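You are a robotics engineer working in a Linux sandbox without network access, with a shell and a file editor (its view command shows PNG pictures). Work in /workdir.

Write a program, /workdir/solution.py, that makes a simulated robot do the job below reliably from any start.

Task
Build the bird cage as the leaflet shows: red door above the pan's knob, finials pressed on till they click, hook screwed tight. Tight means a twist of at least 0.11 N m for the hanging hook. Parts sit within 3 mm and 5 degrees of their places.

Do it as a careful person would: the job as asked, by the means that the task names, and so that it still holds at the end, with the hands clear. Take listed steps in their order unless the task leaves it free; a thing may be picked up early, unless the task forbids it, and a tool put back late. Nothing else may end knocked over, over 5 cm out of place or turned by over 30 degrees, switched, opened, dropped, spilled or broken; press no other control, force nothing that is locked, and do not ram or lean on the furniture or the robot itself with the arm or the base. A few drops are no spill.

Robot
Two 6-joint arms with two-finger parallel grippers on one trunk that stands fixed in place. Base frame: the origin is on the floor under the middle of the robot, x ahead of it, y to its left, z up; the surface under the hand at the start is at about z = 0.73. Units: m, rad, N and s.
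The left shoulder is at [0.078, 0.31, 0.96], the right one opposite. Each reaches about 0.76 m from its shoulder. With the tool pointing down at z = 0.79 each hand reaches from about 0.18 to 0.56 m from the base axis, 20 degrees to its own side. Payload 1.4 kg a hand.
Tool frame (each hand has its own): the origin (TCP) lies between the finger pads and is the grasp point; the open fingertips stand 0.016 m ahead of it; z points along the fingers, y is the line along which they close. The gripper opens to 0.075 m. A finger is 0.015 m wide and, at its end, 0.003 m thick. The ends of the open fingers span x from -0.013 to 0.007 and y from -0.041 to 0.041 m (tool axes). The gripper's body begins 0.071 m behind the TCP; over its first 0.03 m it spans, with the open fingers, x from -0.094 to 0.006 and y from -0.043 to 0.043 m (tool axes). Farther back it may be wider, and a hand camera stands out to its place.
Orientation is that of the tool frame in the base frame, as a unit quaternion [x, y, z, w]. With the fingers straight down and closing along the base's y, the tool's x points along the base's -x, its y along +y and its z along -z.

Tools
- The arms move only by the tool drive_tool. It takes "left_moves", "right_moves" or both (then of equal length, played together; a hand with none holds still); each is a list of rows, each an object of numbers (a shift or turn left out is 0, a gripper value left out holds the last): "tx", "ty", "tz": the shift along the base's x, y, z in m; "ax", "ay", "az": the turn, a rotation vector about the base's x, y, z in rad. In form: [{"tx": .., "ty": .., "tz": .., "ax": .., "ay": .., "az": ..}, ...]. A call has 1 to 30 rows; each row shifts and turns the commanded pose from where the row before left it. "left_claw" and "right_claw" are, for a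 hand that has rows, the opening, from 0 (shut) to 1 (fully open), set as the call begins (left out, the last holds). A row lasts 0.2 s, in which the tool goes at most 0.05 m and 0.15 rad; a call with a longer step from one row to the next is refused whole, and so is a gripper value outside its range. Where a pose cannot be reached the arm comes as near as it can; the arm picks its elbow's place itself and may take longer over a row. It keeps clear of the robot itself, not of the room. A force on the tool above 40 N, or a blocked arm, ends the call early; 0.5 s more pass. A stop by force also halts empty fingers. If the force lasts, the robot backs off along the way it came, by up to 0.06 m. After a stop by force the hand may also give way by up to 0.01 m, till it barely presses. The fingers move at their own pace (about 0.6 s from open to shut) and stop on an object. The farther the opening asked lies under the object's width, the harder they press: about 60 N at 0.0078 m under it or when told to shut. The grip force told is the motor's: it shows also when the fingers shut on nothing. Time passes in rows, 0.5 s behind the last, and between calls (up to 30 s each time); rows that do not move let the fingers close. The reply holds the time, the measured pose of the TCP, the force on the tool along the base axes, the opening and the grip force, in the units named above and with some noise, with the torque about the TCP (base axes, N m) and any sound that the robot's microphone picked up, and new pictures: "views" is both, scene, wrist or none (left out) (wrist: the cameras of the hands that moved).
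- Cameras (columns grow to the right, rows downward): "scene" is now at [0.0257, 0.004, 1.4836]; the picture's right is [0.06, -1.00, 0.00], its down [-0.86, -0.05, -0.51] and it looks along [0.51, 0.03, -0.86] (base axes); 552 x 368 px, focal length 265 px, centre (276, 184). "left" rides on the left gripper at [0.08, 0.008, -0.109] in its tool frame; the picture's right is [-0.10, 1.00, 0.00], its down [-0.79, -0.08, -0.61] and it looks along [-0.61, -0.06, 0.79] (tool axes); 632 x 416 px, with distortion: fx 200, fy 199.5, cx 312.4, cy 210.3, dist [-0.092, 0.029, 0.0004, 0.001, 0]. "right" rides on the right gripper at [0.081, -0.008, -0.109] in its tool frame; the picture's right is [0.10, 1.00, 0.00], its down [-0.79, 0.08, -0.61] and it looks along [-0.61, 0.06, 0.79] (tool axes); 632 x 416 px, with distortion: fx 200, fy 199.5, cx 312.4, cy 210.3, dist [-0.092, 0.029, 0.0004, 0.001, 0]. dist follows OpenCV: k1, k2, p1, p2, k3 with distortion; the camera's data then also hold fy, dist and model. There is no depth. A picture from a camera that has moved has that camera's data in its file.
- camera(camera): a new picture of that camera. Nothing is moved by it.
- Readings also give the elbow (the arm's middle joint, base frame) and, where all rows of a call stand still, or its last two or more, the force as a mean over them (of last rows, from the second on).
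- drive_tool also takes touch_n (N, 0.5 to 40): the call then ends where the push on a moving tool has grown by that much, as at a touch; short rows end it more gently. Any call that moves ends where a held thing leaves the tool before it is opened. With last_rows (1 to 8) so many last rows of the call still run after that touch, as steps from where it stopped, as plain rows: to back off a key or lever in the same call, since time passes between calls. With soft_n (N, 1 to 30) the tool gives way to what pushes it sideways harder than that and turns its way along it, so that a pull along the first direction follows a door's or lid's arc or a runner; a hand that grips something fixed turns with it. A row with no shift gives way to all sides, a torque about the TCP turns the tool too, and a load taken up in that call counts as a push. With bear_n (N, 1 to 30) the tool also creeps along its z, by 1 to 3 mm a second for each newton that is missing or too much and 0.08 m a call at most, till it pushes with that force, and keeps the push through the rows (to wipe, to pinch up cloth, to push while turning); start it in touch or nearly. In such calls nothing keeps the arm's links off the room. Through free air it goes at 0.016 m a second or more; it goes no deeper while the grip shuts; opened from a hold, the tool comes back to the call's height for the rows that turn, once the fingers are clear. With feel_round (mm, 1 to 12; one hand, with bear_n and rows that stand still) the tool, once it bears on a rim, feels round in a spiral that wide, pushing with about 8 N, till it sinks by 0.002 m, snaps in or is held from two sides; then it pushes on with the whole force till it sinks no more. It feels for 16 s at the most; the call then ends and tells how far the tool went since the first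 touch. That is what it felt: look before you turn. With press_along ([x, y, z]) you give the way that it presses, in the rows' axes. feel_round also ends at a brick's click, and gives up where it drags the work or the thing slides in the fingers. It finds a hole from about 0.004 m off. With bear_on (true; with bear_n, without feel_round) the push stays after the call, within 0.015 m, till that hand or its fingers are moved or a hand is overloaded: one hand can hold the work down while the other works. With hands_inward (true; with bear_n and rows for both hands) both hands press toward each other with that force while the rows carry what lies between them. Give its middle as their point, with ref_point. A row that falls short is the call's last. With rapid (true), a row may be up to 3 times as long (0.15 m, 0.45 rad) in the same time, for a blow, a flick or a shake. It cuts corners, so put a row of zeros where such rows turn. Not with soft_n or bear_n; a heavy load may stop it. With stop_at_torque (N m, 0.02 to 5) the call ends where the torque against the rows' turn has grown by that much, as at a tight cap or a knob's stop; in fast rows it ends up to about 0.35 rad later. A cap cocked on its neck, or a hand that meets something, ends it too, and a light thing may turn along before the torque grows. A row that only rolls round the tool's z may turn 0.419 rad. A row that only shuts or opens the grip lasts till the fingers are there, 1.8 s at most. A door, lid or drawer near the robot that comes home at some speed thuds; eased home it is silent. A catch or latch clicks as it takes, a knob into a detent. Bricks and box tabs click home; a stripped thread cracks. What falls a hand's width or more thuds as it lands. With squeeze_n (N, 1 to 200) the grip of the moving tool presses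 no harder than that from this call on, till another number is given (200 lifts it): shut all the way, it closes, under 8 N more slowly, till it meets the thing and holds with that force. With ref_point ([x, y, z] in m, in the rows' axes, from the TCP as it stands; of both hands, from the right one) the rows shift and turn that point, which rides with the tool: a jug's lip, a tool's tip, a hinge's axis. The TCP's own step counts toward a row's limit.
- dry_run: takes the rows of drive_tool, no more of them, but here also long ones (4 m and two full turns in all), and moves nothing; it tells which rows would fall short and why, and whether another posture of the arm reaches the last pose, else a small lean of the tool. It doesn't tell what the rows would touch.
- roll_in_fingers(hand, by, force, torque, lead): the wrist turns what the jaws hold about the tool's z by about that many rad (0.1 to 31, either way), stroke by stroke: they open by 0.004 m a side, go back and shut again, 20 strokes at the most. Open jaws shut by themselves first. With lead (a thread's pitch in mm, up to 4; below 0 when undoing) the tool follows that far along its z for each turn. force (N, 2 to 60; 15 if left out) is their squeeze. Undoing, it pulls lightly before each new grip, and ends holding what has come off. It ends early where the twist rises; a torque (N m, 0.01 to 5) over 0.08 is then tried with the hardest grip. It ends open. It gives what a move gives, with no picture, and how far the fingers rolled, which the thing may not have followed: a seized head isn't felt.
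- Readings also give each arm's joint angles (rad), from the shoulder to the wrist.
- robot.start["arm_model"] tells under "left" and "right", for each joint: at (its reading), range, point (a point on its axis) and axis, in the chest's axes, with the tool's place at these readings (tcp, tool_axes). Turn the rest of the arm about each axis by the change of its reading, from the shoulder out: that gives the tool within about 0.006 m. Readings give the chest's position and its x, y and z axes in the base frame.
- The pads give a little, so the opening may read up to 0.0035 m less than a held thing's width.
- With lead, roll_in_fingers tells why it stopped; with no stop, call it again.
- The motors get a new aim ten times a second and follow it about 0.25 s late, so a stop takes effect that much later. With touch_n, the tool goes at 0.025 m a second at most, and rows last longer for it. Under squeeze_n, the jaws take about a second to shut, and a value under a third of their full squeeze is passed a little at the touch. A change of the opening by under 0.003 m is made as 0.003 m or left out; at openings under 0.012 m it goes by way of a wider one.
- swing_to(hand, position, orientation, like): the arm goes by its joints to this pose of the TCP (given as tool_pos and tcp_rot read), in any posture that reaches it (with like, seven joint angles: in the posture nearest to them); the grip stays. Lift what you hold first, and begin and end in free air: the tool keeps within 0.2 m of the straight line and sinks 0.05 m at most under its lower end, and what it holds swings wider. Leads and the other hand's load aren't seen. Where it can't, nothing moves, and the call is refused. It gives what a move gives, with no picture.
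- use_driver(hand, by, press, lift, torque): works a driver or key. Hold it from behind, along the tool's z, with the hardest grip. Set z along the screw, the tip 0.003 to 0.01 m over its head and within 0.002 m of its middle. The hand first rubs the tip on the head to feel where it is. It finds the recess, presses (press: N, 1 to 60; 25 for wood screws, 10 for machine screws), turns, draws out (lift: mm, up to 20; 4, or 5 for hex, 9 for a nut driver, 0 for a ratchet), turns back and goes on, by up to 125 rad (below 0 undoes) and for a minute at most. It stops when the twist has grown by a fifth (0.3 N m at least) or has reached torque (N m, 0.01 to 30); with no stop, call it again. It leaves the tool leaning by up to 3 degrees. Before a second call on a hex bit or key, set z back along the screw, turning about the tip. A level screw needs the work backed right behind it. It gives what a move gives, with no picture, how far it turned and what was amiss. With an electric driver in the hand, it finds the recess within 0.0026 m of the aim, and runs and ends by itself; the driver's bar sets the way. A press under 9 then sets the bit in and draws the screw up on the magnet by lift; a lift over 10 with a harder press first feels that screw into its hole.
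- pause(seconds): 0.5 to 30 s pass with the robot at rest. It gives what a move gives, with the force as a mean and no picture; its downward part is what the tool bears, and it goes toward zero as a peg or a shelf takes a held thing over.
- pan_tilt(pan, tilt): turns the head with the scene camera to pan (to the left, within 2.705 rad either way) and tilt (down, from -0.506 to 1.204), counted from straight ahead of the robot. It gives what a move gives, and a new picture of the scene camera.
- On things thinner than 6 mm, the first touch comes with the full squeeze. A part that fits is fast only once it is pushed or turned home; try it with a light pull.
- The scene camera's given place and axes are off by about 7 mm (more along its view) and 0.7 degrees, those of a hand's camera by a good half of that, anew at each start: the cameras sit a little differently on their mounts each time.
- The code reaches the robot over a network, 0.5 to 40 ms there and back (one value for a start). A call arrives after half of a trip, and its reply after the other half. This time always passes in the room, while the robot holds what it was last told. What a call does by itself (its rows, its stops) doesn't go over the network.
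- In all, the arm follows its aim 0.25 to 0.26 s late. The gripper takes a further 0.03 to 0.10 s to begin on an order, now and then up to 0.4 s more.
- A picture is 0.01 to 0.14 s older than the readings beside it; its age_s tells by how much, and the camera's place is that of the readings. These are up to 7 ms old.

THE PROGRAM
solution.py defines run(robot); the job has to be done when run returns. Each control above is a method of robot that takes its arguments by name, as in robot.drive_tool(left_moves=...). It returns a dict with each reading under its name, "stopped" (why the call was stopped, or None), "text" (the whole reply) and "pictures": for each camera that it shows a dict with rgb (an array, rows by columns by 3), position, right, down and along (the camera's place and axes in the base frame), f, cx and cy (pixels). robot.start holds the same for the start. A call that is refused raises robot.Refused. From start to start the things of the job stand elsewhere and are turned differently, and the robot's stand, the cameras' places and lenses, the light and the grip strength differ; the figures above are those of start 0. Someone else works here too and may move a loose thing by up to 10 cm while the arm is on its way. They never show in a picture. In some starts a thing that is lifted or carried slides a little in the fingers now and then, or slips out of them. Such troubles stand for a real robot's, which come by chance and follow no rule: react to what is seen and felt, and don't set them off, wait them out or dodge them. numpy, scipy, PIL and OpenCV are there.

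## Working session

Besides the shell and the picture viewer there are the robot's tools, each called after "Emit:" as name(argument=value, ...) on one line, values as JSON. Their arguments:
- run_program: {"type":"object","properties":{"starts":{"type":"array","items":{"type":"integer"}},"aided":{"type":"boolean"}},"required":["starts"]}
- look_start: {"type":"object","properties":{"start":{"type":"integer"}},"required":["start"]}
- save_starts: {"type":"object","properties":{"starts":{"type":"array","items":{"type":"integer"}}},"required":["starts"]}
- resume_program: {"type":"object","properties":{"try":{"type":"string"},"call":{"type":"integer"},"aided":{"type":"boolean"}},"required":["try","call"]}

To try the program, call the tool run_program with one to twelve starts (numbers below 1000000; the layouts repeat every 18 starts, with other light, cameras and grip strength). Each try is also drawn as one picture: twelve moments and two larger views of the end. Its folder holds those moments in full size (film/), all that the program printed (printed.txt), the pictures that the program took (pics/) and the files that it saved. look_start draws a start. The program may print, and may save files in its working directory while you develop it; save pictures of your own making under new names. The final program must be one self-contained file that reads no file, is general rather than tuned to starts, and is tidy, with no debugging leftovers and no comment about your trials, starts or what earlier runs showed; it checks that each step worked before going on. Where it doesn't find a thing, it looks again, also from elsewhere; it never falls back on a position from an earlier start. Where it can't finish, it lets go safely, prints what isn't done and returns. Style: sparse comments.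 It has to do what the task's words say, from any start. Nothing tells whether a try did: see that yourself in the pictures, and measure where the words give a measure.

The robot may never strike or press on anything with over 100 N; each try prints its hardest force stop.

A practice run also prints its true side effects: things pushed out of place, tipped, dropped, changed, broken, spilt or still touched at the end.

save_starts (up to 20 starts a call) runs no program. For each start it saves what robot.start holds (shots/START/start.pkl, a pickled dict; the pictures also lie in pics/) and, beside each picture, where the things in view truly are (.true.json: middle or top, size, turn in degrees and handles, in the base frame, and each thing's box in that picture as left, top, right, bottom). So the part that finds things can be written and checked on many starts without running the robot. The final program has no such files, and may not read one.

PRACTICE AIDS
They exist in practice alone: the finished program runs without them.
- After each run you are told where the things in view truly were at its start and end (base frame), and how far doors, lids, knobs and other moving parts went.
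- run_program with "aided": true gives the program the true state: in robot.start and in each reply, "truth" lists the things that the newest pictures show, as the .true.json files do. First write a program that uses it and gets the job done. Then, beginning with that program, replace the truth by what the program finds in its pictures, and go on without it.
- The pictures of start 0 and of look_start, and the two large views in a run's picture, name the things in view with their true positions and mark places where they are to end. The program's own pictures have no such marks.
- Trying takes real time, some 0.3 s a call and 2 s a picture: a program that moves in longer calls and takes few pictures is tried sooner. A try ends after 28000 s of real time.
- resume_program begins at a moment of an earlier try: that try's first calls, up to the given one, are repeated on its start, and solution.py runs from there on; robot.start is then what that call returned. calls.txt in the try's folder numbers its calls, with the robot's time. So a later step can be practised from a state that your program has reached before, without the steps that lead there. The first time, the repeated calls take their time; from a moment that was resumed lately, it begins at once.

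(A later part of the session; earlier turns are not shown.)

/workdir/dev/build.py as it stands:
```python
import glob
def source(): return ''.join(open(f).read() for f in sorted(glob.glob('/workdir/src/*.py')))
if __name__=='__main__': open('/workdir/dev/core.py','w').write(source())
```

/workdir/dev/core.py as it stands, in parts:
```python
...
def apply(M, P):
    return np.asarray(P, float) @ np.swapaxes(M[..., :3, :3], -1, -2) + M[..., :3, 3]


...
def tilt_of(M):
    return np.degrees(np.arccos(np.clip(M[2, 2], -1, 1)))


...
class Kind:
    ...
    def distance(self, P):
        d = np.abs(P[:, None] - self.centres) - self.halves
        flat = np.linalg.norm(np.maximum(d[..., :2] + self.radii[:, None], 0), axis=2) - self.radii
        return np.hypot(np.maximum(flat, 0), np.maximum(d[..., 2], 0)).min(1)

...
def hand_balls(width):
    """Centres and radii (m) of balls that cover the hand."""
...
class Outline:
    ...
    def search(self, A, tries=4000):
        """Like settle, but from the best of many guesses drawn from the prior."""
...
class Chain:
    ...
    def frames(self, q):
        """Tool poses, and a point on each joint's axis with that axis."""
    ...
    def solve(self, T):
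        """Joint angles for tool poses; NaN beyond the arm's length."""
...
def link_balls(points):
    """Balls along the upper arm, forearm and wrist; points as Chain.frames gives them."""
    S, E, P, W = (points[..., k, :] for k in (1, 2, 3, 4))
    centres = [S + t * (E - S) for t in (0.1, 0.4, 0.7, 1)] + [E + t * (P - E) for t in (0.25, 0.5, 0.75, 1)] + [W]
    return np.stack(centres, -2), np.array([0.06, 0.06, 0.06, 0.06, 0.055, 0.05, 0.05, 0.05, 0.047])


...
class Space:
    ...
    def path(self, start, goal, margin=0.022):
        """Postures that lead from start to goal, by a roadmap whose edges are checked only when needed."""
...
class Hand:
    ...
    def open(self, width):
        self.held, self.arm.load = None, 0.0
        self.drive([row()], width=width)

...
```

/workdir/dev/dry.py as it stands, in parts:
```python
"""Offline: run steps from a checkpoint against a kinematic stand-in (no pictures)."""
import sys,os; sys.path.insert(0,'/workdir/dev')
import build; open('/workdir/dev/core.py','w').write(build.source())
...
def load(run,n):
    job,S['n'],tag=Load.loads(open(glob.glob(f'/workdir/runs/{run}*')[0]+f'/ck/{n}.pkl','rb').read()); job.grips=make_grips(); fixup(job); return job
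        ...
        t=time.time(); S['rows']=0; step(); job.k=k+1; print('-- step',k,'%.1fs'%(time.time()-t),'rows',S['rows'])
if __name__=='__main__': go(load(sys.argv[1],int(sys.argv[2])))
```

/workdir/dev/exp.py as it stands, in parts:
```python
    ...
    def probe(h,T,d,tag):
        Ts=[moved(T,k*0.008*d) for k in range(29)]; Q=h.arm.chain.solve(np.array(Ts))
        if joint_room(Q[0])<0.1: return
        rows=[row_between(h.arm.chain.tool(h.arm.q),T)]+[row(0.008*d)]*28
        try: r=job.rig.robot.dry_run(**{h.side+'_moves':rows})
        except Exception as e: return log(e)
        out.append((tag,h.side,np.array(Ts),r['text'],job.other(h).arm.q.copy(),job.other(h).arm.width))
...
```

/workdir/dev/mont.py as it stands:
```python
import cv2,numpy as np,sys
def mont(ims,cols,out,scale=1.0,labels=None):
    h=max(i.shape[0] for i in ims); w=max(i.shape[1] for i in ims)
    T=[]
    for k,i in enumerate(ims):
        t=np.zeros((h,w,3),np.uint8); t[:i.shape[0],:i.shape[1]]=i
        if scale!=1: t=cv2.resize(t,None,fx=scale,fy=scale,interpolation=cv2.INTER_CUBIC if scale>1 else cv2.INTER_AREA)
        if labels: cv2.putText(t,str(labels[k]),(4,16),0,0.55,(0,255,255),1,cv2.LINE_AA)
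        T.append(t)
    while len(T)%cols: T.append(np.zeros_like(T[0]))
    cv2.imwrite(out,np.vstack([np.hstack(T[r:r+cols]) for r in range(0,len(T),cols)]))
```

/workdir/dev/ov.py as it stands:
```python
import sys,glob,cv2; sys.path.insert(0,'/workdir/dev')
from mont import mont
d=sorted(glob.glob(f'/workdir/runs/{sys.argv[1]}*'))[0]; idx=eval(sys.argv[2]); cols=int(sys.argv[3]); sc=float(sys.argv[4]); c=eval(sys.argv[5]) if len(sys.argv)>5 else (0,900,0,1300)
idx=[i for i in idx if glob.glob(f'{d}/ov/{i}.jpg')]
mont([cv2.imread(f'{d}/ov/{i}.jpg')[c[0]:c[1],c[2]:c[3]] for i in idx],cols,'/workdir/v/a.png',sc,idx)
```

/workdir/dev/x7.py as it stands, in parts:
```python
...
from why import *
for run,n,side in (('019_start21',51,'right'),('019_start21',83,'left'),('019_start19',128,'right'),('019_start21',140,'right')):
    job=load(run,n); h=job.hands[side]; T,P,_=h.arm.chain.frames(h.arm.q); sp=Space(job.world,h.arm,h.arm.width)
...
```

Emit:
run_program(starts=[1])

```text
start 1: the program ran to its end; ended at 24 s after 542 calls; force stops 0; side effects: none; picture: runs/020_start1/film.png
truly, at the start (base frame, m): cage base middle [0.492, 0.08, 0.753], turned -90.0 degrees; sliding pan middle [0.31, 0.075, 0.739], turned 4.0 degrees; floor grate middle [0.284, -0.114, 0.739], turned -95.0 degrees; feed cup middle [0.34, -0.237, 0.745], turned 9.0 degrees; feed cup middle [0.261, -0.246, 0.745], turned -140.0 degrees; grooved post middle [0.273, 0.413, 0.832], turned -85.0 degrees; grooved post middle [0.277, 0.361, 0.832], turned -85.0 degrees; grooved post middle [0.282, 0.309, 0.832], turned -88.0 degrees; grooved post middle [0.286, 0.257, 0.832], turned -80.0 degrees; door panel middle [0.449, 0.514, 0.807], turned 29.0 degrees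; plain long panel middle [0.474, 0.468, 0.807], turned 29.0 degrees; short panel middle [0.496, 0.428, 0.807], turned 29.0 degrees; short panel middle [0.521, 0.382, 0.807], turned 29.0 degrees; perch middle [0.428, 0.266, 0.751], turned -80.0 degrees; perch middle [0.435, 0.226, 0.751], turned -80.0 degrees; cage roof middle [0.494, -0.159, 0.759], turned -86.0 degrees
truly, at the end (base frame, m): cage base middle [0.492, 0.08, 0.753], turned -90.0 degrees; sliding pan middle [0.31, 0.075, 0.739], turned 4.0 degrees; floor grate middle [0.284, -0.114, 0.739], turned -95.0 degrees; feed cup middle [0.34, -0.237, 0.745], turned 9.0 degrees; feed cup middle [0.261, -0.246, 0.745], turned -140.0 degrees; grooved post middle [0.273, 0.413, 0.832], turned -85.0 degrees; grooved post middle [0.277, 0.361, 0.832], turned -85.0 degrees; grooved post middle [0.282, 0.309, 0.832], turned -88.0 degrees; grooved post middle [0.286, 0.257, 0.832], turned -80.0 degrees; door panel middle [0.449, 0.514, 0.807], turned 29.0 degrees; plain long panel middle [0.474, 0.468, 0.807], turned 29.0 degrees; short panel middle [0.496, 0.428, 0.807], turned 29.0 degrees; short panel middle [0.521, 0.382, 0.807], turned 29.0 degrees; perch middle [0.428, 0.266, 0.751], turned -80.0 degrees; perch middle [0.435, 0.226, 0.751], turned -80.0 degrees; cage roof middle [0.494, -0.159, 0.759], turned -86.0 degrees
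```

```bash
cd /workdir && cat > dev/x9.py <<'E'
import sys; sys.path.insert(0,'/workdir/dev')
from dry import *
job=load('019_start19',13); R,L=job.world.arms['right'],job.world.arms['left']
D=pickle.load(open('/workdir/runs/020_start1/probe.pkl','rb'))
def first(text,what):
    m=re.search(r'row (\d+)',text); 
    return m
if __name__=='__main__':
    seen=Counter(re.sub(r'[-\d.]+','#',d[3])[:230] for d in D)
    for k,v in seen.most_common(12): print(v,k)
    print([d[3] for d in D if 'body' in d[3]][3][:700])
E
python3 dev/x9.py
```

```text
102 every row is in reach
43 right hand would fall short: row #, #, #, #, #, #, #, #, # (row #: the arm would meet the robot's body; short by # m and # rad; no clear posture reaches the last pose from here)
21 right hand would fall short: row #, #, #, #, #, #, #, #, #, #, #, #, #, #, #, #, #, # (row #: the arm would meet the robot's body; short by # m and # rad; no clear posture reaches the last pose from here)
20 right hand would fall short: row #, #, #, #, #, #, #, #, #, # (row #: the arm would meet the robot's body; short by # m and # rad; no clear posture reaches the last pose from here)
19 right hand would fall short: row #, #, #, #, #, # (row #: the arm would meet the robot's body; short by # m and # rad; no clear posture reaches the last pose from here)
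18 right hand would fall short: row #, #, #, #, #, #, #, #, #, #, #, #, #, #, #, #, #, #, # (row #: the arm would meet the robot's body; short by # m and # rad; no clear posture reaches the last pose from here)
17 right hand would fall short: row #, #, #, #, # (row #: the arm would meet the other arm; short by # m and # rad; no clear posture reaches the last pose from here; it does with the tool turned by [#, #, #] rad about the base axes)
16 right hand would fall short: row #, #, #, #, #, #, #, # (row #: the arm would meet the other arm; short by # m and # rad; no clear posture reaches the last pose from here; it does with the tool turned by [#, #, #] rad about the ba
15 right hand would fall short: row #, #, #, #, #, #, #, # (row #: the arm would meet the robot's body; short by # m and # rad; no clear posture reaches the last pose from here)
14 right hand would fall short: row #, #, #, #, #, #, #, #, #, #, #, #, #, #, #, #, #, #, #, # (row #: the arm would meet the robot's body; short by # m and # rad; no clear posture reaches the last pose from here)
11 right hand would fall short: row #, #, #, #, #, #, # (row #: the arm would meet the robot's body; short by # m and # rad; no clear posture reaches the last pose from here)
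11 right hand would fall short: row #, #, #, #, #, #, #, #, #, #, #, #, #, #, #, # (row #: the arm would meet the robot's body; short by # m and # rad; no clear posture reaches the last pose from here)
right hand would fall short: row 21, 22, 23, 24, 25, 26, 27, 28, 29 (row 21: the arm would meet the robot's body; short by 0.012 m and 0.0 rad; no clear posture reaches the last pose from here)
```

```bash
cd /workdir && cat > dev/x10.py <<'E'
from x9 import *
hb=hand_balls(0.075); rows=[]
im=np.full((500,1000,3),255,np.uint8)
def px(x,z): return int(100+2000*(x-0.05)),int(480-1000*(z-0.7))
res=[]
for tag,side,Ts,text,oq,ow in D:
    m=re.search(r'\(row (\d+): the arm would meet the (robot|other)',text)
    if not m or int(m[1])<2: continue
    k=int(m[1])-1; T=(Ts[k]+Ts[k-1])/2; q=R.chain.solve(T); T,P,_=R.chain.frames(q); lk,lr=link_balls(P)
    C=np.r_[apply(T,hb[:,:3]),lk[3:]]; r=np.r_[hb[:,3],lr[3:]]
    if m[2]=='robot':
        g=TRUNK.distance(C)-r; i=g.argmin(); res.append((g[i]*1000,i-len(hb),C[i]*1000,r[i],180-tilt_of(T),T[:3,3]*1000))
    else:
        T2,P2,_=L.chain.frames(oq); h2=hand_balls(ow); l2,r2=link_balls(P2); C2=np.r_[apply(T2,h2[:,:3]),l2]; r2=np.r_[h2[:,3],r2]
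        G=cdist(C,C2)-r[:,None]-r2; i,j=np.unravel_index(G.argmin(),G.shape); rows.append((round(G.min()*1000),(np.r_[hb[:,:3],np.zeros((6,3))][i]*1000).round().tolist(),(np.r_[h2[:,:3],np.zeros((9,3))][j]*1000).round().tolist()))
by={}
for g,i,c,r,t,p in res: by.setdefault((i,r) if i>=0 else tuple((hb[i]*1000).round()),[]).append((round(g),int(c[0]),int(c[2])))
for k,v in sorted(by.items(),key=lambda kv:-len(kv[1])): v=sorted(v); print(np.array(k),len(v),v[::max(1,len(v)//5)],v[-1])
rows.sort(); print(len(rows),np.percentile([r[0] for r in rows],[0,10,50,90,100])); print(*rows[::len(rows)//8],*rows[-4:],sep='\n')
E
python3 dev/x10.py
```

```text
[  84.    0. -114.   22.] 172 [(-22, 48, 874), (-22, 121, 868), (-9, 162, 898), (2, 173, 853), (7, 178, 805), (17, 188, 843)] (18, 190, 833)
[ 13.  62. -66.   0.] 38 [(0, 148, 867), (6, 155, 796), (8, 157, 810), (9, 158, 816), (11, 160, 855), (12, 161, 818)] (14, 163, 802)
[4.  0.1] 19 [(-50, 140, 919), (-38, 161, 905), (-29, 152, 945), (-23, 176, 915), (-19, 165, 951), (-13, 185, 935), (18, 211, 952)] (18, 211, 952)
[5. 0.] 6 [(-45, 131, 926), (-30, 167, 895), (-25, 171, 881), (-17, 179, 893), (2, 199, 926), (11, 208, 911)] (11, 208, 911)
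[  7.  61. -51.   0.] 5 [(0, 147, 868), (10, 159, 844), (11, 160, 813), (13, 163, 803), (13, 163, 809)] (13, 163, 809)
[-58.  56. -66.   0.] 4 [(8, 157, 888), (18, 168, 837), (21, 171, 847), (23, 172, 857)] (23, 172, 857)
[ -7.  57. -51.   0.] 2 [(0, 149, 890), (0, 149, 897)] (0, 149, 897)
[ -7.  38. -25.   0.] 2 [(0, 125, 922), (0, 132, 924)] (0, 132, 924)
[0.  0.1] 1 [(11, 144, 1125)] (11, 144, 1125)
[-7. 38. -4.  0.] 1 [(0, 139, 921)] (0, 139, 921)
[ 7. 38. -4.  0.] 1 [(0, 148, 918)] (0, 148, 918)
[  0.  36. -80.  10.] 1 [(-9, 151, 911)] (-9, 151, 911)
[-34.  49. -51.   0.] 1 [(0, 148, 920)] (0, 148, 920)
[-16.  38. -12.   0.] 1 [(0, 146, 924)] (0, 146, 924)
[ 8. 40. 12.  0.] 1 [(26, 168, 944)] (26, 168, 944)
146 [-29.  -11.5   2.5  29.5  54. ]
(-29, [-58.0, 56.0, -66.0], [-44.0, 0.0, -112.0])
(-9, [-64.0, -36.0, -80.0], [-85.0, -36.0, -80.0])
(-5, [0.0, 0.0, 0.0], [-85.0, -18.0, -80.0])
(-1, [-85.0, 36.0, -80.0], [7.0, -34.0, -38.0])
(2, [0.0, 0.0, 0.0], [-85.0, -36.0, -80.0])
(7, [-85.0, 18.0, -80.0], [0.0, 0.0, 0.0])
(13, [7.0, 61.0, -51.0], [-16.0, -20.0, -12.0])
(28, [-85.0, -18.0, -80.0], [7.0, -20.0, 4.0])
(53, [0.0, 0.0, 0.0], [-85.0, -36.0, -80.0])
(46, [0.0, 0.0, 0.0], [-42.0, -36.0, -80.0])
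(48, [-58.0, 56.0, -66.0], [-9.0, -17.0, 12.0])
(53, [0.0, 0.0, 0.0], [-85.0, -36.0, -80.0])
(54, [0.0, 0.0, 0.0], [-42.0, -36.0, -80.0])
```

```bash
cd /workdir && grep -h "^\[\(2[1-9]\|3[0-6]\)\]" runs/019_start19/trace.txt | cut -c1-200; python3 dev/ov.py 019_start19 "[27,29,34,36]" 2 0.9 "(300,760,250,1000)"
```

```text
[21] see left inn 0.5 0.10 pan:0.78/336 [ 0.2  0.2 -0.1  0.1  0.1 -0. ]
[22] drive_tool l 18  t 52.3 F [-0.1, 0.5, -0.9] w 4.5
[23] see left inn 0.7 0.50 pan:0.77/336 [ 0.1  0.  -0.3  0.   0.1  0. ] base:0.94/115 [-0.1 -0.1 -0.   0.   0.   0. ]
[24] drive_tool l 3  t 53.7 F [0.4, -0.5, -1.0] w 4.5
[25] see left inn 0.5 0.09 pan:0.72/328 [-0.   0.  -0.1  0.1  0.   0. ] base:0.95/131 [-0.1  0.  -0.   0.   0.  -0. ]
[26] drive_tool l 2  t 54.8 F [-1.4, -0.1, -0.8] w 4.5
[27] see left inn 0.1 0.06 pan:0.73/330 [ 0.  -0.  -0.1  0.   0.   0. ] base:0.93/138 [-0.   0.1 -0.   0.   0.   0. ]
[28] drive_tool l 9 {'touch_n': 6} t 57.4 F [-2.8, 1.0, -0.2] w 4.5
[29] see left inn 0.5 0.10 pan:0.69/340 [ 0.  0. -0.  0.  0.  0.] base:0.91/142 [-0.2 19.9  0.1  0.1 -0.  -0.6]
[29] pan off [ -0.8 -33.2  -2.6  -2.6   0.4   0.3]
[30] drive_tool l 5  t 59.2 F [0.7, -1.1, -1.3] w 4.5
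[31] drive_tool l 2  t 60.1 F [0.1, 0.0, -1.0] w 4.5
[32] see left inn 0.5 0.11 pan:0.72/335 [-0.  0. -0.  0.  0.  0.] base:0.94/134 [ 0.3  0.2 -0.2  0.  -0.   0.1]
[33] drive_tool l 2  t 61.3 F [-0.8, 0.3, -0.8] w 4.5
[34] see left inn 0.3 0.09 pan:0.75/336 [-0.  -0.  -0.1  0.  -0.   0. ] base:0.92/147 [ 0.4  0.2 -0.2  0.   0.   0.1]
[35] drive_tool l 9 {'touch_n': 6} t 63.8 F [-1.3, 0.6, -0.5] w 4.5
[36] see left inn 0.4 0.03 pan:0.73/272 [ 0.  -0.  -0.1 -0.   0.   0. ] base:0.89/220 [-0.2 -0.2  0.1  0.1  0.1  0.2]
[36] pan off [-0.4  1.9  2.5  0.5 -0.2 -0.2]
```

View /workdir/v/a.png

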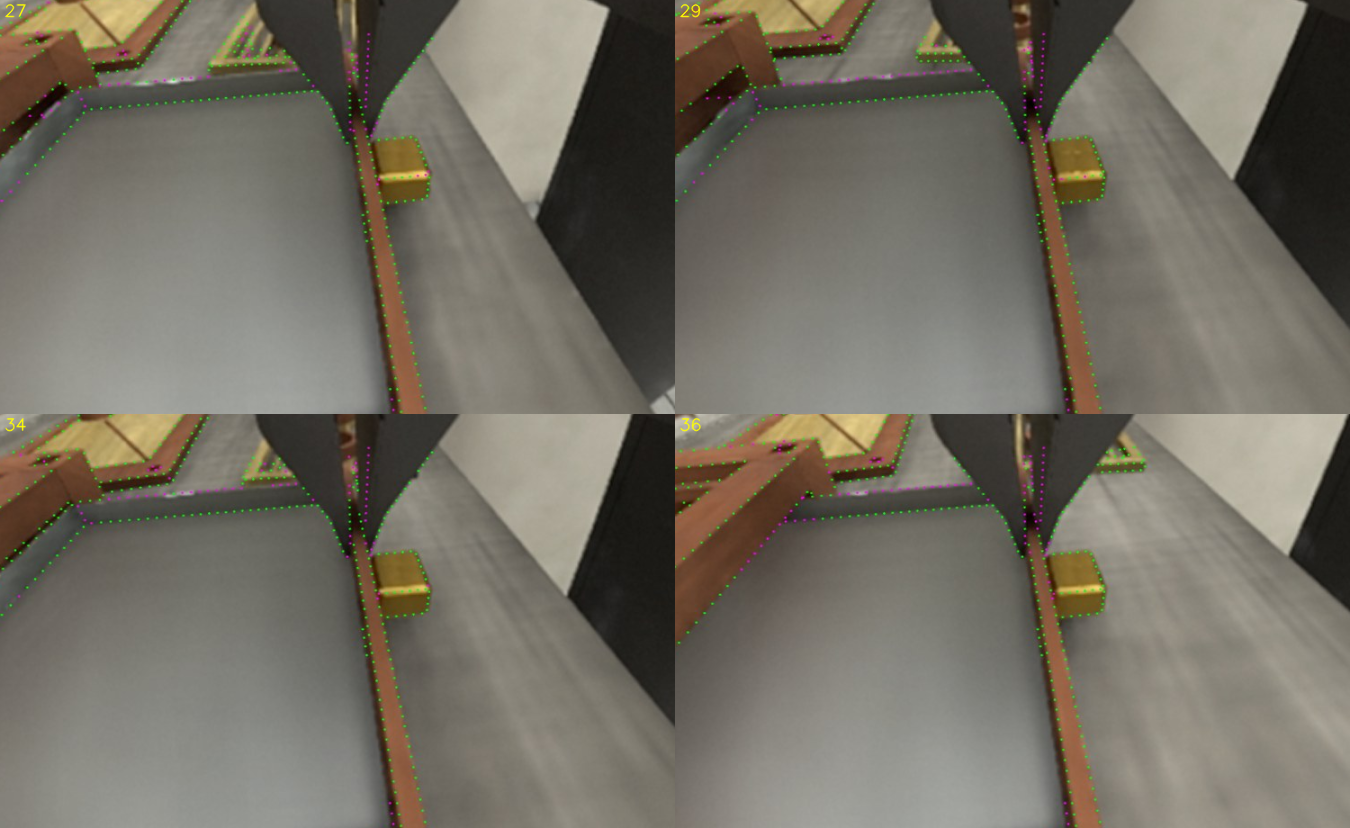

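```bash
cd /workdir && echo "dict()" > dev/cfg.txt && wc -l src/*.py && ls dev && cat src/a_geo.py src/b_parts.py
```

```text
   182 src/a_geo.py
   188 src/b_parts.py
   238 src/c_view.py
    88 src/d_arm.py
   272 src/e_world.py
   135 src/f_find.py
   173 src/g_plan.py
   141 src/h_hand.py
   119 src/i_grip.py
   338 src/j_work.py
   551 src/k_job.py
  2425 total
__pycache__
ad.sh
alldry.py
armfit.py
ba0.py
ba1.py
ba2.py
ba3.pkl
bashow.py
build.py
cfg.txt
core.py
crops.py
dims.py
dry.py
ex.py
exp.py
fake.py
feas.py
feas2.py
finger0.py
finger1.py
fit_small.py
fric.py
fric2.py
harness.py
kin0.py
leaf.py
models0.py
mont.py
ortho.py
ortho2.py
ov.py
pick.py
raw.py
show.py
stiff.py
sub.py
t.py
te.py
tf.py
tp.py
why.py
x1.py
x10.py
x2.py
x3.py
x4.py
x5.py
x6.py
x7.py
x8.py
x9.py
import re
from collections import Counter
from contextlib import suppress
from functools import cache, partial
from itertools import product

import cv2
import numpy as np
from scipy.ndimage import gaussian_filter1d
from scipy.sparse import coo_matrix
from scipy.sparse.csgraph import dijkstra
from scipy.spatial.distance import cdist
from scipy.spatial.transform import Rotation

MM = 0.001
EYE = np.eye(4)
UP = np.array([0.0, 0.0, 1.0])
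DOWN = np.diag([-1.0, 1.0, -1.0])


# ---------------------------------------------------------------- rigid motions

def rot(v):
    return cv2.Rodrigues(np.asarray(v, float))[0]


def rotvec(R):
    return Rotation.from_matrix(R).as_rotvec()


def rx(deg):
    return rot([np.radians(deg), 0, 0])


def ry(deg):
    return rot([0, np.radians(deg), 0])


def rz(deg):
    return rot([0, 0, np.radians(deg)])


def pose(R=None, p=(0, 0, 0)):
    M = np.eye(4)
    if R is not None:
        M[:3, :3] = R
    M[:3, 3] = p
    return M


def shift(x, y, z):
    return pose(None, (x, y, z))


def moved(T, offset):
    T = np.array(T)
    T[..., :3, 3] += offset
    return T


def inv(M):
    return pose(M[:3, :3].T, -M[:3, :3].T @ M[:3, 3])


def apply(M, P):
    return np.asarray(P, float) @ np.swapaxes(M[..., :3, :3], -1, -2) + M[..., :3, 3]


def twist(v):
    return pose(rot(v[3:]), v[:3])


def untwist(M):
    return np.r_[M[:3, 3], rotvec(M[:3, :3])]


def skew(v):
    return np.array([[0, -v[2], v[1]], [v[2], 0, -v[0]], [-v[1], v[0], 0]])


def adjoint(M):
    A = np.zeros((6, 6))
    A[:3, :3] = A[3:, 3:] = M[:3, :3]
    A[:3, 3:] = skew(M[:3, 3]) @ M[:3, :3]
    return A


def unit(v):
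    v = np.asarray(v, float)
    return v / np.maximum(np.linalg.norm(v, axis=-1, keepdims=True), 1e-12)


def yaw_of(M):
    return np.degrees(np.arctan2(M[1, 0], M[0, 0]))


def tilt_of(M):
    return np.degrees(np.arccos(np.clip(M[2, 2], -1, 1)))


def wrap(deg, period=360):
    return (deg + period / 2) % period - period / 2


def between(A, B, t):
    return pose(rot(t * rotvec(B[:3, :3] @ A[:3, :3].T)) @ A[:3, :3], A[:3, 3] + t * (B[:3, 3] - A[:3, 3]))


# ---------------------------------------------------------------- meshes (built in mm)

ANY, WOOD, CANE, BRASS, IVORY, CHINA, STEEL, SLATE, BLACK, RED, BLUE, BEECH = range(12)


def loft(rings, stuff, closed=True):
    """Quads between counter-clockwise rings of points, listed from the bottom up."""
    rings = np.asarray(rings, float)
    stuffs = np.broadcast_to(stuff, len(rings) - 1)
    n = rings.shape[1]
    faces = [([a[i], a[(i + 1) % n], b[(i + 1) % n], b[i]], s)
             for a, b, s in zip(rings, rings[1:], stuffs) for i in range(n)]
    if closed:
        for ring, s in ((rings[0][::-1], stuffs[0]), (rings[-1], stuffs[-1])):
            faces += [([ring[0], ring[i], ring[i + 1], ring[min(i + 2, n - 1)]], s) for i in range(1, n - 1, 2)]
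    return [faces]


def rect(x0, x1, y0, y1, z):
    (x0, x1), (y0, y1) = sorted((x0, x1)), sorted((y0, y1))
    return [(x0, y0, z), (x1, y0, z), (x1, y1, z), (x0, y1, z)]


def box(x0, x1, y0, y1, z0, z1, stuff):
    return loft([rect(x0, x1, y0, y1, z0), rect(x0, x1, y0, y1, z1)], stuff)


def lathe(profile, stuff, at=(0, 0), n=20, closed=True):
    a = (np.arange(n) + 0.5) * 2 * np.pi / n
    return loft([np.c_[at[0] + r * np.cos(a), at[1] + r * np.sin(a), np.full(n, z)] for r, z in profile], stuff, closed)


def placed(solids, R=None, p=(0, 0, 0)):
    M = pose(R, p)
    return [[(apply(M, quad), s) for quad, s in faces] for faces in solids]


def rod(a, b, r, stuff, n=6):
    d = np.subtract(b, a, dtype=float)
    R = Rotation.align_vectors([d], [UP])[0].as_matrix()
    return placed(lathe([(r, 0), (r, np.linalg.norm(d))], stuff, n=n), R, a)


class Mesh:
    """Quads for ray casting and their edges. Edges of 'plain' solids only hide things."""

    def __init__(self, solids, plain=()):
        quads, stuffs, edges, sides = [], [], [], []
        for k, faces in enumerate(list(solids) + list(plain)):
            seen = {}
            for quad, stuff in faces:
                keys = [tuple(np.round(v, 4) + 0.0) for v in quad]
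                for i in range(4):
                    a, b = keys[i], keys[(i + 1) % 4]
                    if a != b and k < len(solids):
                        if (b, a) in seen:
                            edges.append((quad[i], quad[(i + 1) % 4]))
                            sides.append((seen[b, a], len(quads)))
                        seen[a, b] = len(quads)
                quads.append(quad)
                stuffs.append(stuff)
        self.quads = np.array(quads) * MM
        self.stuff = np.array(stuffs)
        q = self.quads
        cross = np.cross(q[:, 2] - q[:, 0], q[:, 3] - q[:, 1])
        self.area = np.linalg.norm(cross, axis=1) / 2
        self.normals = unit(cross)
        self.edges = np.array(edges).reshape(-1, 2, 3) * MM
        self.sides = np.array(sides, int).reshape(-1, 2)
        a, b = self.sides.T
        self.sharp = ((self.normals[a] * self.normals[b]).sum(1) < 0.45) | (self.stuff[a] != self.stuff[b])
        self.low, self.high = q.min((0, 1)), q.max((0, 1))
        self.corners = np.array([[x, y, z] for x in (self.low[0], self.high[0])
                                 for y in (self.low[1], self.high[1]) for z in (self.low[2], self.high[2])])


# ---------------------------------------------------------------- the kit (mm)

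SIGNS = (-1, 1)
QUARTERS = np.array([(a, b, 0) for a in SIGNS for b in SIGNS])


class Kind:
    """Shape of a part. Blocks (x0, x1, y0, y1, z0, z1, corner radius) stand in for it in clearance checks."""

    def __init__(self, name, solids, blocks, turns, plain=(), mass=0.03):
        self.name, self.turns, self.mass = name, turns, mass
        self.mesh = Mesh(solids, plain)
        blocks = np.array([tuple(b) + (0,) * (7 - len(b)) for b in blocks], float) * MM
        self.centres = (blocks[:, 0:6:2] + blocks[:, 1:6:2]) / 2
        self.halves = np.abs(blocks[:, 0:6:2] - blocks[:, 1:6:2]) / 2
        self.radii = blocks[:, 6]
        self.low, self.high = (self.centres - self.halves).min(0), (self.centres + self.halves).max(0)
        points = []
        for centre, half, radius in zip(self.centres, self.halves, self.radii):
            grid = np.stack(np.meshgrid(*(np.linspace(-h, h, 2 + int(h / 0.009)) for h in half)), -1).reshape(-1, 3)
            grid = grid[(np.abs(grid) > half - 1e-6).any(1)]
            if radius:
                grid[:, :2] = unit(grid[:, :2]) * np.minimum(np.linalg.norm(grid[:, :2], axis=1, keepdims=True), radius)
            points.append(centre + grid)
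        self.points = np.concatenate(points)

    def distance(self, P):
        d = np.abs(P[:, None] - self.centres) - self.halves
        flat = np.linalg.norm(np.maximum(d[..., :2] + self.radii[:, None], 0), axis=2) - self.radii
        return np.hypot(np.maximum(flat, 0), np.maximum(d[..., 2], 0)).min(1)

    def symmetries(self):
        return [pose(rz(a)) for a in np.arange(0, 360, 360 / (self.turns or 24))]


def boxes(blocks, stuff):
    return [solid for b in blocks for solid in box(*b, stuff)]


def drum(r, z0, z1, x=0):
    return x - r, x + r, -r, r, z0, z1, r


def make_base():
    floor, back, beam = (-103, 103, -83, 83, 0, 7.2), (-77, 77, 59, 83, 7.2, 45.8), (-77, 77, -83, -59, 27.2, 45.8)
    sides = [(s * 77, s * 103, -83, 83, 7.2, 45.8) for s in SIGNS]
    ledges = [(s * 71.4, s * 77, -59, 59, 28.8, 37) for s in SIGNS]
    walls = [(s * a, s * b, -83, 83, 7.2, 45.8) for s in SIGNS for a, b in ((77, 83.8), (96.2, 103))]
    walls += [(s * 83.8, s * 96.2, a, b, 7.2, 45.8) for s in SIGNS for a, b in ((-83, -76.2), (-63.8, 63.8), (76.2, 83))]
    return Kind('base', boxes([floor, back, beam] + walls + ledges, WOOD), [floor, back, beam] + sides + ledges, 1, mass=0.5)


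def make_pan():
    board, knob = (-85, 85, -75.3, -70.8, 0, 17.6), (-10.2, 10.2, -93.5, -75.3, 2.8, 14.5)
    tray = loft([rect(-74, 74, -70.9, 69.2, 0), rect(-74, 74, -70.9, 69.2, 14.1),
                 rect(-73, 73, -70.85, 68.2, 14.1), rect(-73, 73, -70.85, 68.2, 1)], STEEL)
    walls = [(s * 73, s * 74, -71, 69, 0, 14) for s in SIGNS] + [(-74, 74, 68, 69, 0, 14), (-74, 74, -71, 69, 0, 1)]
    return Kind('pan', tray + box(*board, WOOD) + box(*knob, BRASS), walls + [board, knob], 1, mass=0.15)


def make_grate():
    solids = boxes([(-67.3, 67.3, 13.1 * i - 1.8, 13.1 * i + 1.8, 0.5, 4.6) for i in range(-3, 4)], CANE)
    for s in SIGNS:
        solids += boxes([(s * 67.3, s * 76.2, -58.2, 58.2, 0, 5.5), (-67.3, 67.3, s * 50.5, s * 58.2, 0, 5.5)], CANE)
        solids += lathe([(20.7, 7), (20.7, 16), (16.8, 16), (16.8, 7)], WOOD, (40 * s, 0), closed=False)
    discs = [solid for s in SIGNS for solid in lathe([(20.5, 4.6), (20.5, 7)], CANE, (40 * s, 0))]
    return Kind('grate', solids, [(-76, 76, -58, 58, 0, 5.5)] + [drum(20.7, 5, 16, 40 * s) for s in SIGNS], 2, discs, 0.05)


def make_cup():
    profile = [(15.5, 0), (17.2, 20), (17.5, 24.3), (18, 30), (16.5, 30), (14, 2)]
    return Kind('cup', lathe(profile, [CHINA, BLUE, CHINA, CHINA, CHINA], n=24), [drum(18, 0, 30)], 0)


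def make_post():
    solids = boxes([(-6, 6, -6, 6, 31.8, 171.3), (-5.9, 5.9, -5.9, 5.9, 0, 31.8)], WOOD)
    solids += boxes([(a * 3.8, a * 10.7, b * 3.8, b * 10.7, 31.8, 171.3) for a in SIGNS for b in SIGNS], WOOD)
    solids += lathe([(3.9, 171.3), (3.9, 188.8), (2, 193)], CANE, n=14)
    return Kind('post', solids, [(-10.7, 10.7, -10.7, 10.7, 32, 171), (-6, 6, -6, 6, 0, 32), drum(4, 171, 193)], 4, mass=0.04)


def make_panel(name, half, bars, pitch, extra=(), blocks=(), turns=2):
    frame = [(s * (half - 9.9), s * half, -2.9, 2.9, 0, 139) for s in SIGNS]
    frame += [(9.9 - half, half - 9.9, -2.9, 2.9, a, b) for a, b in ((0, 14.3), (78.6, 86), (125.6, 139))]
    rods = [solid for i in range(bars) for solid in
            lathe([(1.6, 14.3), (1.6, 125.6)], CANE, ((i - (bars - 1) / 2) * pitch, 0), n=4)]
    return Kind(name, boxes(frame, CANE) + list(extra), [(-half, half, -2.9, 2.9, 0, 139)] + list(blocks), turns, rods, 0.04)


def make_short():
    cradles = [(x + a, x + b, 2.9, 14.7, z0, z1) for x in (-28, 28)
               for a, b, z0, z1 in ((-8.6, 8.6, 78.4, 86.4), (-8.6, -6, 86.4, 95.5), (6, 8.6, 86.4, 95.5))]
    return make_panel('short panel', 63.5, 8, 12, boxes(cradles, WOOD), cradles, 1)


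def make_door():
    frame = [(s * 25, s * 30, -2.6, 2.6, 15, 72) for s in SIGNS] + [(-25, 25, -2.6, 2.6, a, a + 5) for a in (15, 67)]
    return make_panel('door panel', 83.5, 11, 12.3, boxes(frame, RED))


def make_roof():
    solids = box(-103, 103, -83, 83, 0, 8.2, WOOD) + loft([rect(-72.3, 72.3, -60, 60, 8.2), rect(-10, 10, -8, 8, 32.5)], CANE)
    solids += lathe([(13.9, 30), (13.9, 46.8)], WOOD) + lathe([(2.4, 46.8), (2.4, 57.5)], BRASS, n=10)
    for x in (-90, 90):
        for y in (-70, 70):
            solids += lathe([(4.6, 8.2), (4.6, 8.3)], ANY, (x, y), n=12)
    steps = [(-x, x, -0.83 * x, 0.83 * x, 8, z) for x, z in ((62, 15), (45, 22), (28, 28))]
    return Kind('roof', solids, [(-103, 103, -83, 83, 0, 8.2), drum(13.9, 28, 46.8), drum(2.5, 47, 58)] + steps, 2, mass=0.2)


def make_hook():
    arc = [(13.8 * np.cos(a), 0, 42.1 + 13.8 * np.sin(a)) for a in np.radians(np.linspace(-50, 180, 9))]
    wire = [(0, 0, 19.6), (0, 0, 26.3)] + arc
    solids = placed(lathe([(12.7, 0), (12.7, 15), (3, 19.6)], BRASS, n=8), rz(22.5))
    solids += [solid for a, b in zip(wire, wire[1:]) for solid in rod(a, b, 2.1, BRASS)]
    return Kind('hook', solids, [drum(12, 0, 17), (-16, 16, -2, 2, 28, 58), drum(3, 17, 28)], 1)


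def make_holder(name, blocks, turns=2):
    return Kind(name, boxes(blocks, SLATE), blocks, turns)


BASE, PAN, GRATE, CUP, POST, ROOF, HOOK = (make() for make in (make_base, make_pan, make_grate, make_cup, make_post, make_roof, make_hook))
SHORT, DOOR, LONG = make_short(), make_door(), make_panel('plain panel', 83.5, 11, 12.3)
PERCH = Kind('perch', placed(lathe([(4.9, -86), (4.9, 86)], BEECH, n=16), ry(90)), [(-86, 86, -4.9, 4.9, -4.9, 4.9)], 2)
FINIAL = Kind('finial', lathe([(8.9, 0), (8.9, 13.2), (4.2, 16.7), (8.3, 20.5), (6.3, 25.6), (3.7, 28.1), (1, 30)], IVORY, n=16),
              [drum(8.9, 0, 30)], 0)
CAGE = make_holder('cage', [(-103, 103, -83, 83, 0, 207)])
BLOCK = make_holder('post block', [(-100.3, 100.3, -27, 27, 0, 37.4)])
STRIP = make_holder('strip', [(-110, 110, -24.8, 24.8, 0, 7)], 1)
REST = make_holder('perch rest', [(-59.4, 59.4, -32.2, 32.2, 0, 4.8)] + [
    (s * 54.8, s * 59.4, a, b, 4.8, 20.2) for s in SIGNS for a, b in ((-32.2, -25.5), (-14.5, 14.5), (25.5, 32.2))])
RACK = make_holder('rack', [(-85, 85, -100.4, 100.4, 0, 7.5)] + [
    (-85, 85, y + s * 3.9, y + s * 12.7, 7.5, 31) for y in 52.2 * np.arange(-1.5, 2) for s in SIGNS], 1)


def at(x, y, z, yaw=0):
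    return pose(rz(yaw), np.multiply((x, y, z), MM))


def spread(x, y, z, roll, pitch, yaw):
    """Standard deviations given in mm and degrees."""
    return np.r_[np.multiply((x, y, z), MM), np.radians((roll, pitch, yaw))]


# What stands in each holder, and how loosely
CONTENTS = {
    BLOCK: [(POST, at(x, 0, 5.8), spread(0.7, 0.7, 0.4, 0.7, 0.7, 5)) for x in (-78, -26, 26, 78)],
    RACK: [(kind, at(0, 52.2 * (i - 1.5), 7.7), spread(3, 0.6, 0.3, 1.5, 0.2, 0.4)) for i, kind in enumerate((SHORT, SHORT, LONG, LONG))],
    REST: [(PERCH, at(0, y, 20.6), spread(3, 0.7, 0.5, 0.01, 0.3, 0.5)) for y in (-20, 20)],
    STRIP: [(FINIAL, at(x, 0, 7), spread(3, 3, 0.3, 0.3, 0.3, 0.01)) for x in (-88, -46, -4, 38)]
    + [(HOOK, at(86, 0, 7, -90), spread(3, 3, 0.3, 0.3, 0.3, 15))],
}


# ---------------------------------------------------------------- the hand (tool frame, mm)

# Sections of a finger: z, from x, to x, thickness, share of that thickness at the back
FINGER_SECTIONS = ((-51.3, -47.6, 7.1, 23.3, 0.3), (-11.7, -26.8, 6.8, 7.3, 0.4), (12, -9.2, 7.5, 2.4, 0.7), (15.9, -4, 6.2, 2.5, 0.7))
FINGER_RINGS = np.array([[(a, 0.6, z), (b, 0.6, z), (b, 0.6 + t, z), (a, 0.6 + k * t, z)] for z, a, b, t, k in FINGER_SECTIONS])
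OPEN_WIDTH = 0.075


def make_finger(side):
    rings = FINGER_RINGS if side > 0 else FINGER_RINGS[:, ::-1] * (1, -1, 1)
    triangles = [([q[0], q[i], q[i + 1], q[i + 1]], s) for q, s in loft(rings, BLACK)[0] for i in (1, 2)]
    return Mesh([triangles], box(-60, 13, 0, side * 25, -73, -49, BLACK))


FINGER_MESHES = [make_finger(s) for s in SIGNS]
PALM_MESH = Mesh([], boxes([(-94, 8, -46, 46, -84, -70), (-50, 12, -24, 24, -75, -57)], BLACK)
                 + lathe([(33, -200), (33, -80)], BLACK, (-44.5, 0), n=10))
LINK_MESH = Mesh([], lathe([(55, -40), (55, 290)], ANY, n=8))


def hand_balls(width):
    """Centres and radii (m) of balls that cover the hand."""
    rings = [a + (b - a) * t for a, b, n in zip(FINGER_RINGS, FINGER_RINGS[1:], (3, 3, 1)) for t in np.arange(n) / n]
    rings += [FINGER_RINGS[-1], np.array([(-58, 0.6, -66), (13, 0.6, -66), (13, 24, -66), (-58, 18, -66)])]
    skin = [r[i] + (r[j] - r[i]) * t for r in rings for i, j in ((0, 1), (3, 2)) for t in np.linspace(0, 1, 2 + int((r[1, 0] - r[0, 0]) / 14))]
    skin = np.c_[np.array(skin) + (0, width / MM / 2, 0), np.zeros(len(skin))]
    balls = [(x, y, -80, 10) for x in np.linspace(-85, 0, 5) for y in np.linspace(-36, 36, 5)]
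    balls += [(x, y, -68, 10) for x in (-42, -20, 2) for y in (-14, 14)]
    balls += [(-44.5, 0, z, 36) for z in (-112, -140, -168)]
    balls += [(84, 0, -114, 22)] + [(x, 0, -132 + 0.2 * x, 12) for x in (0, 20, 40, 60)]
    return np.r_[skin, skin * (1, -1, 1, 1), balls] * MM
```

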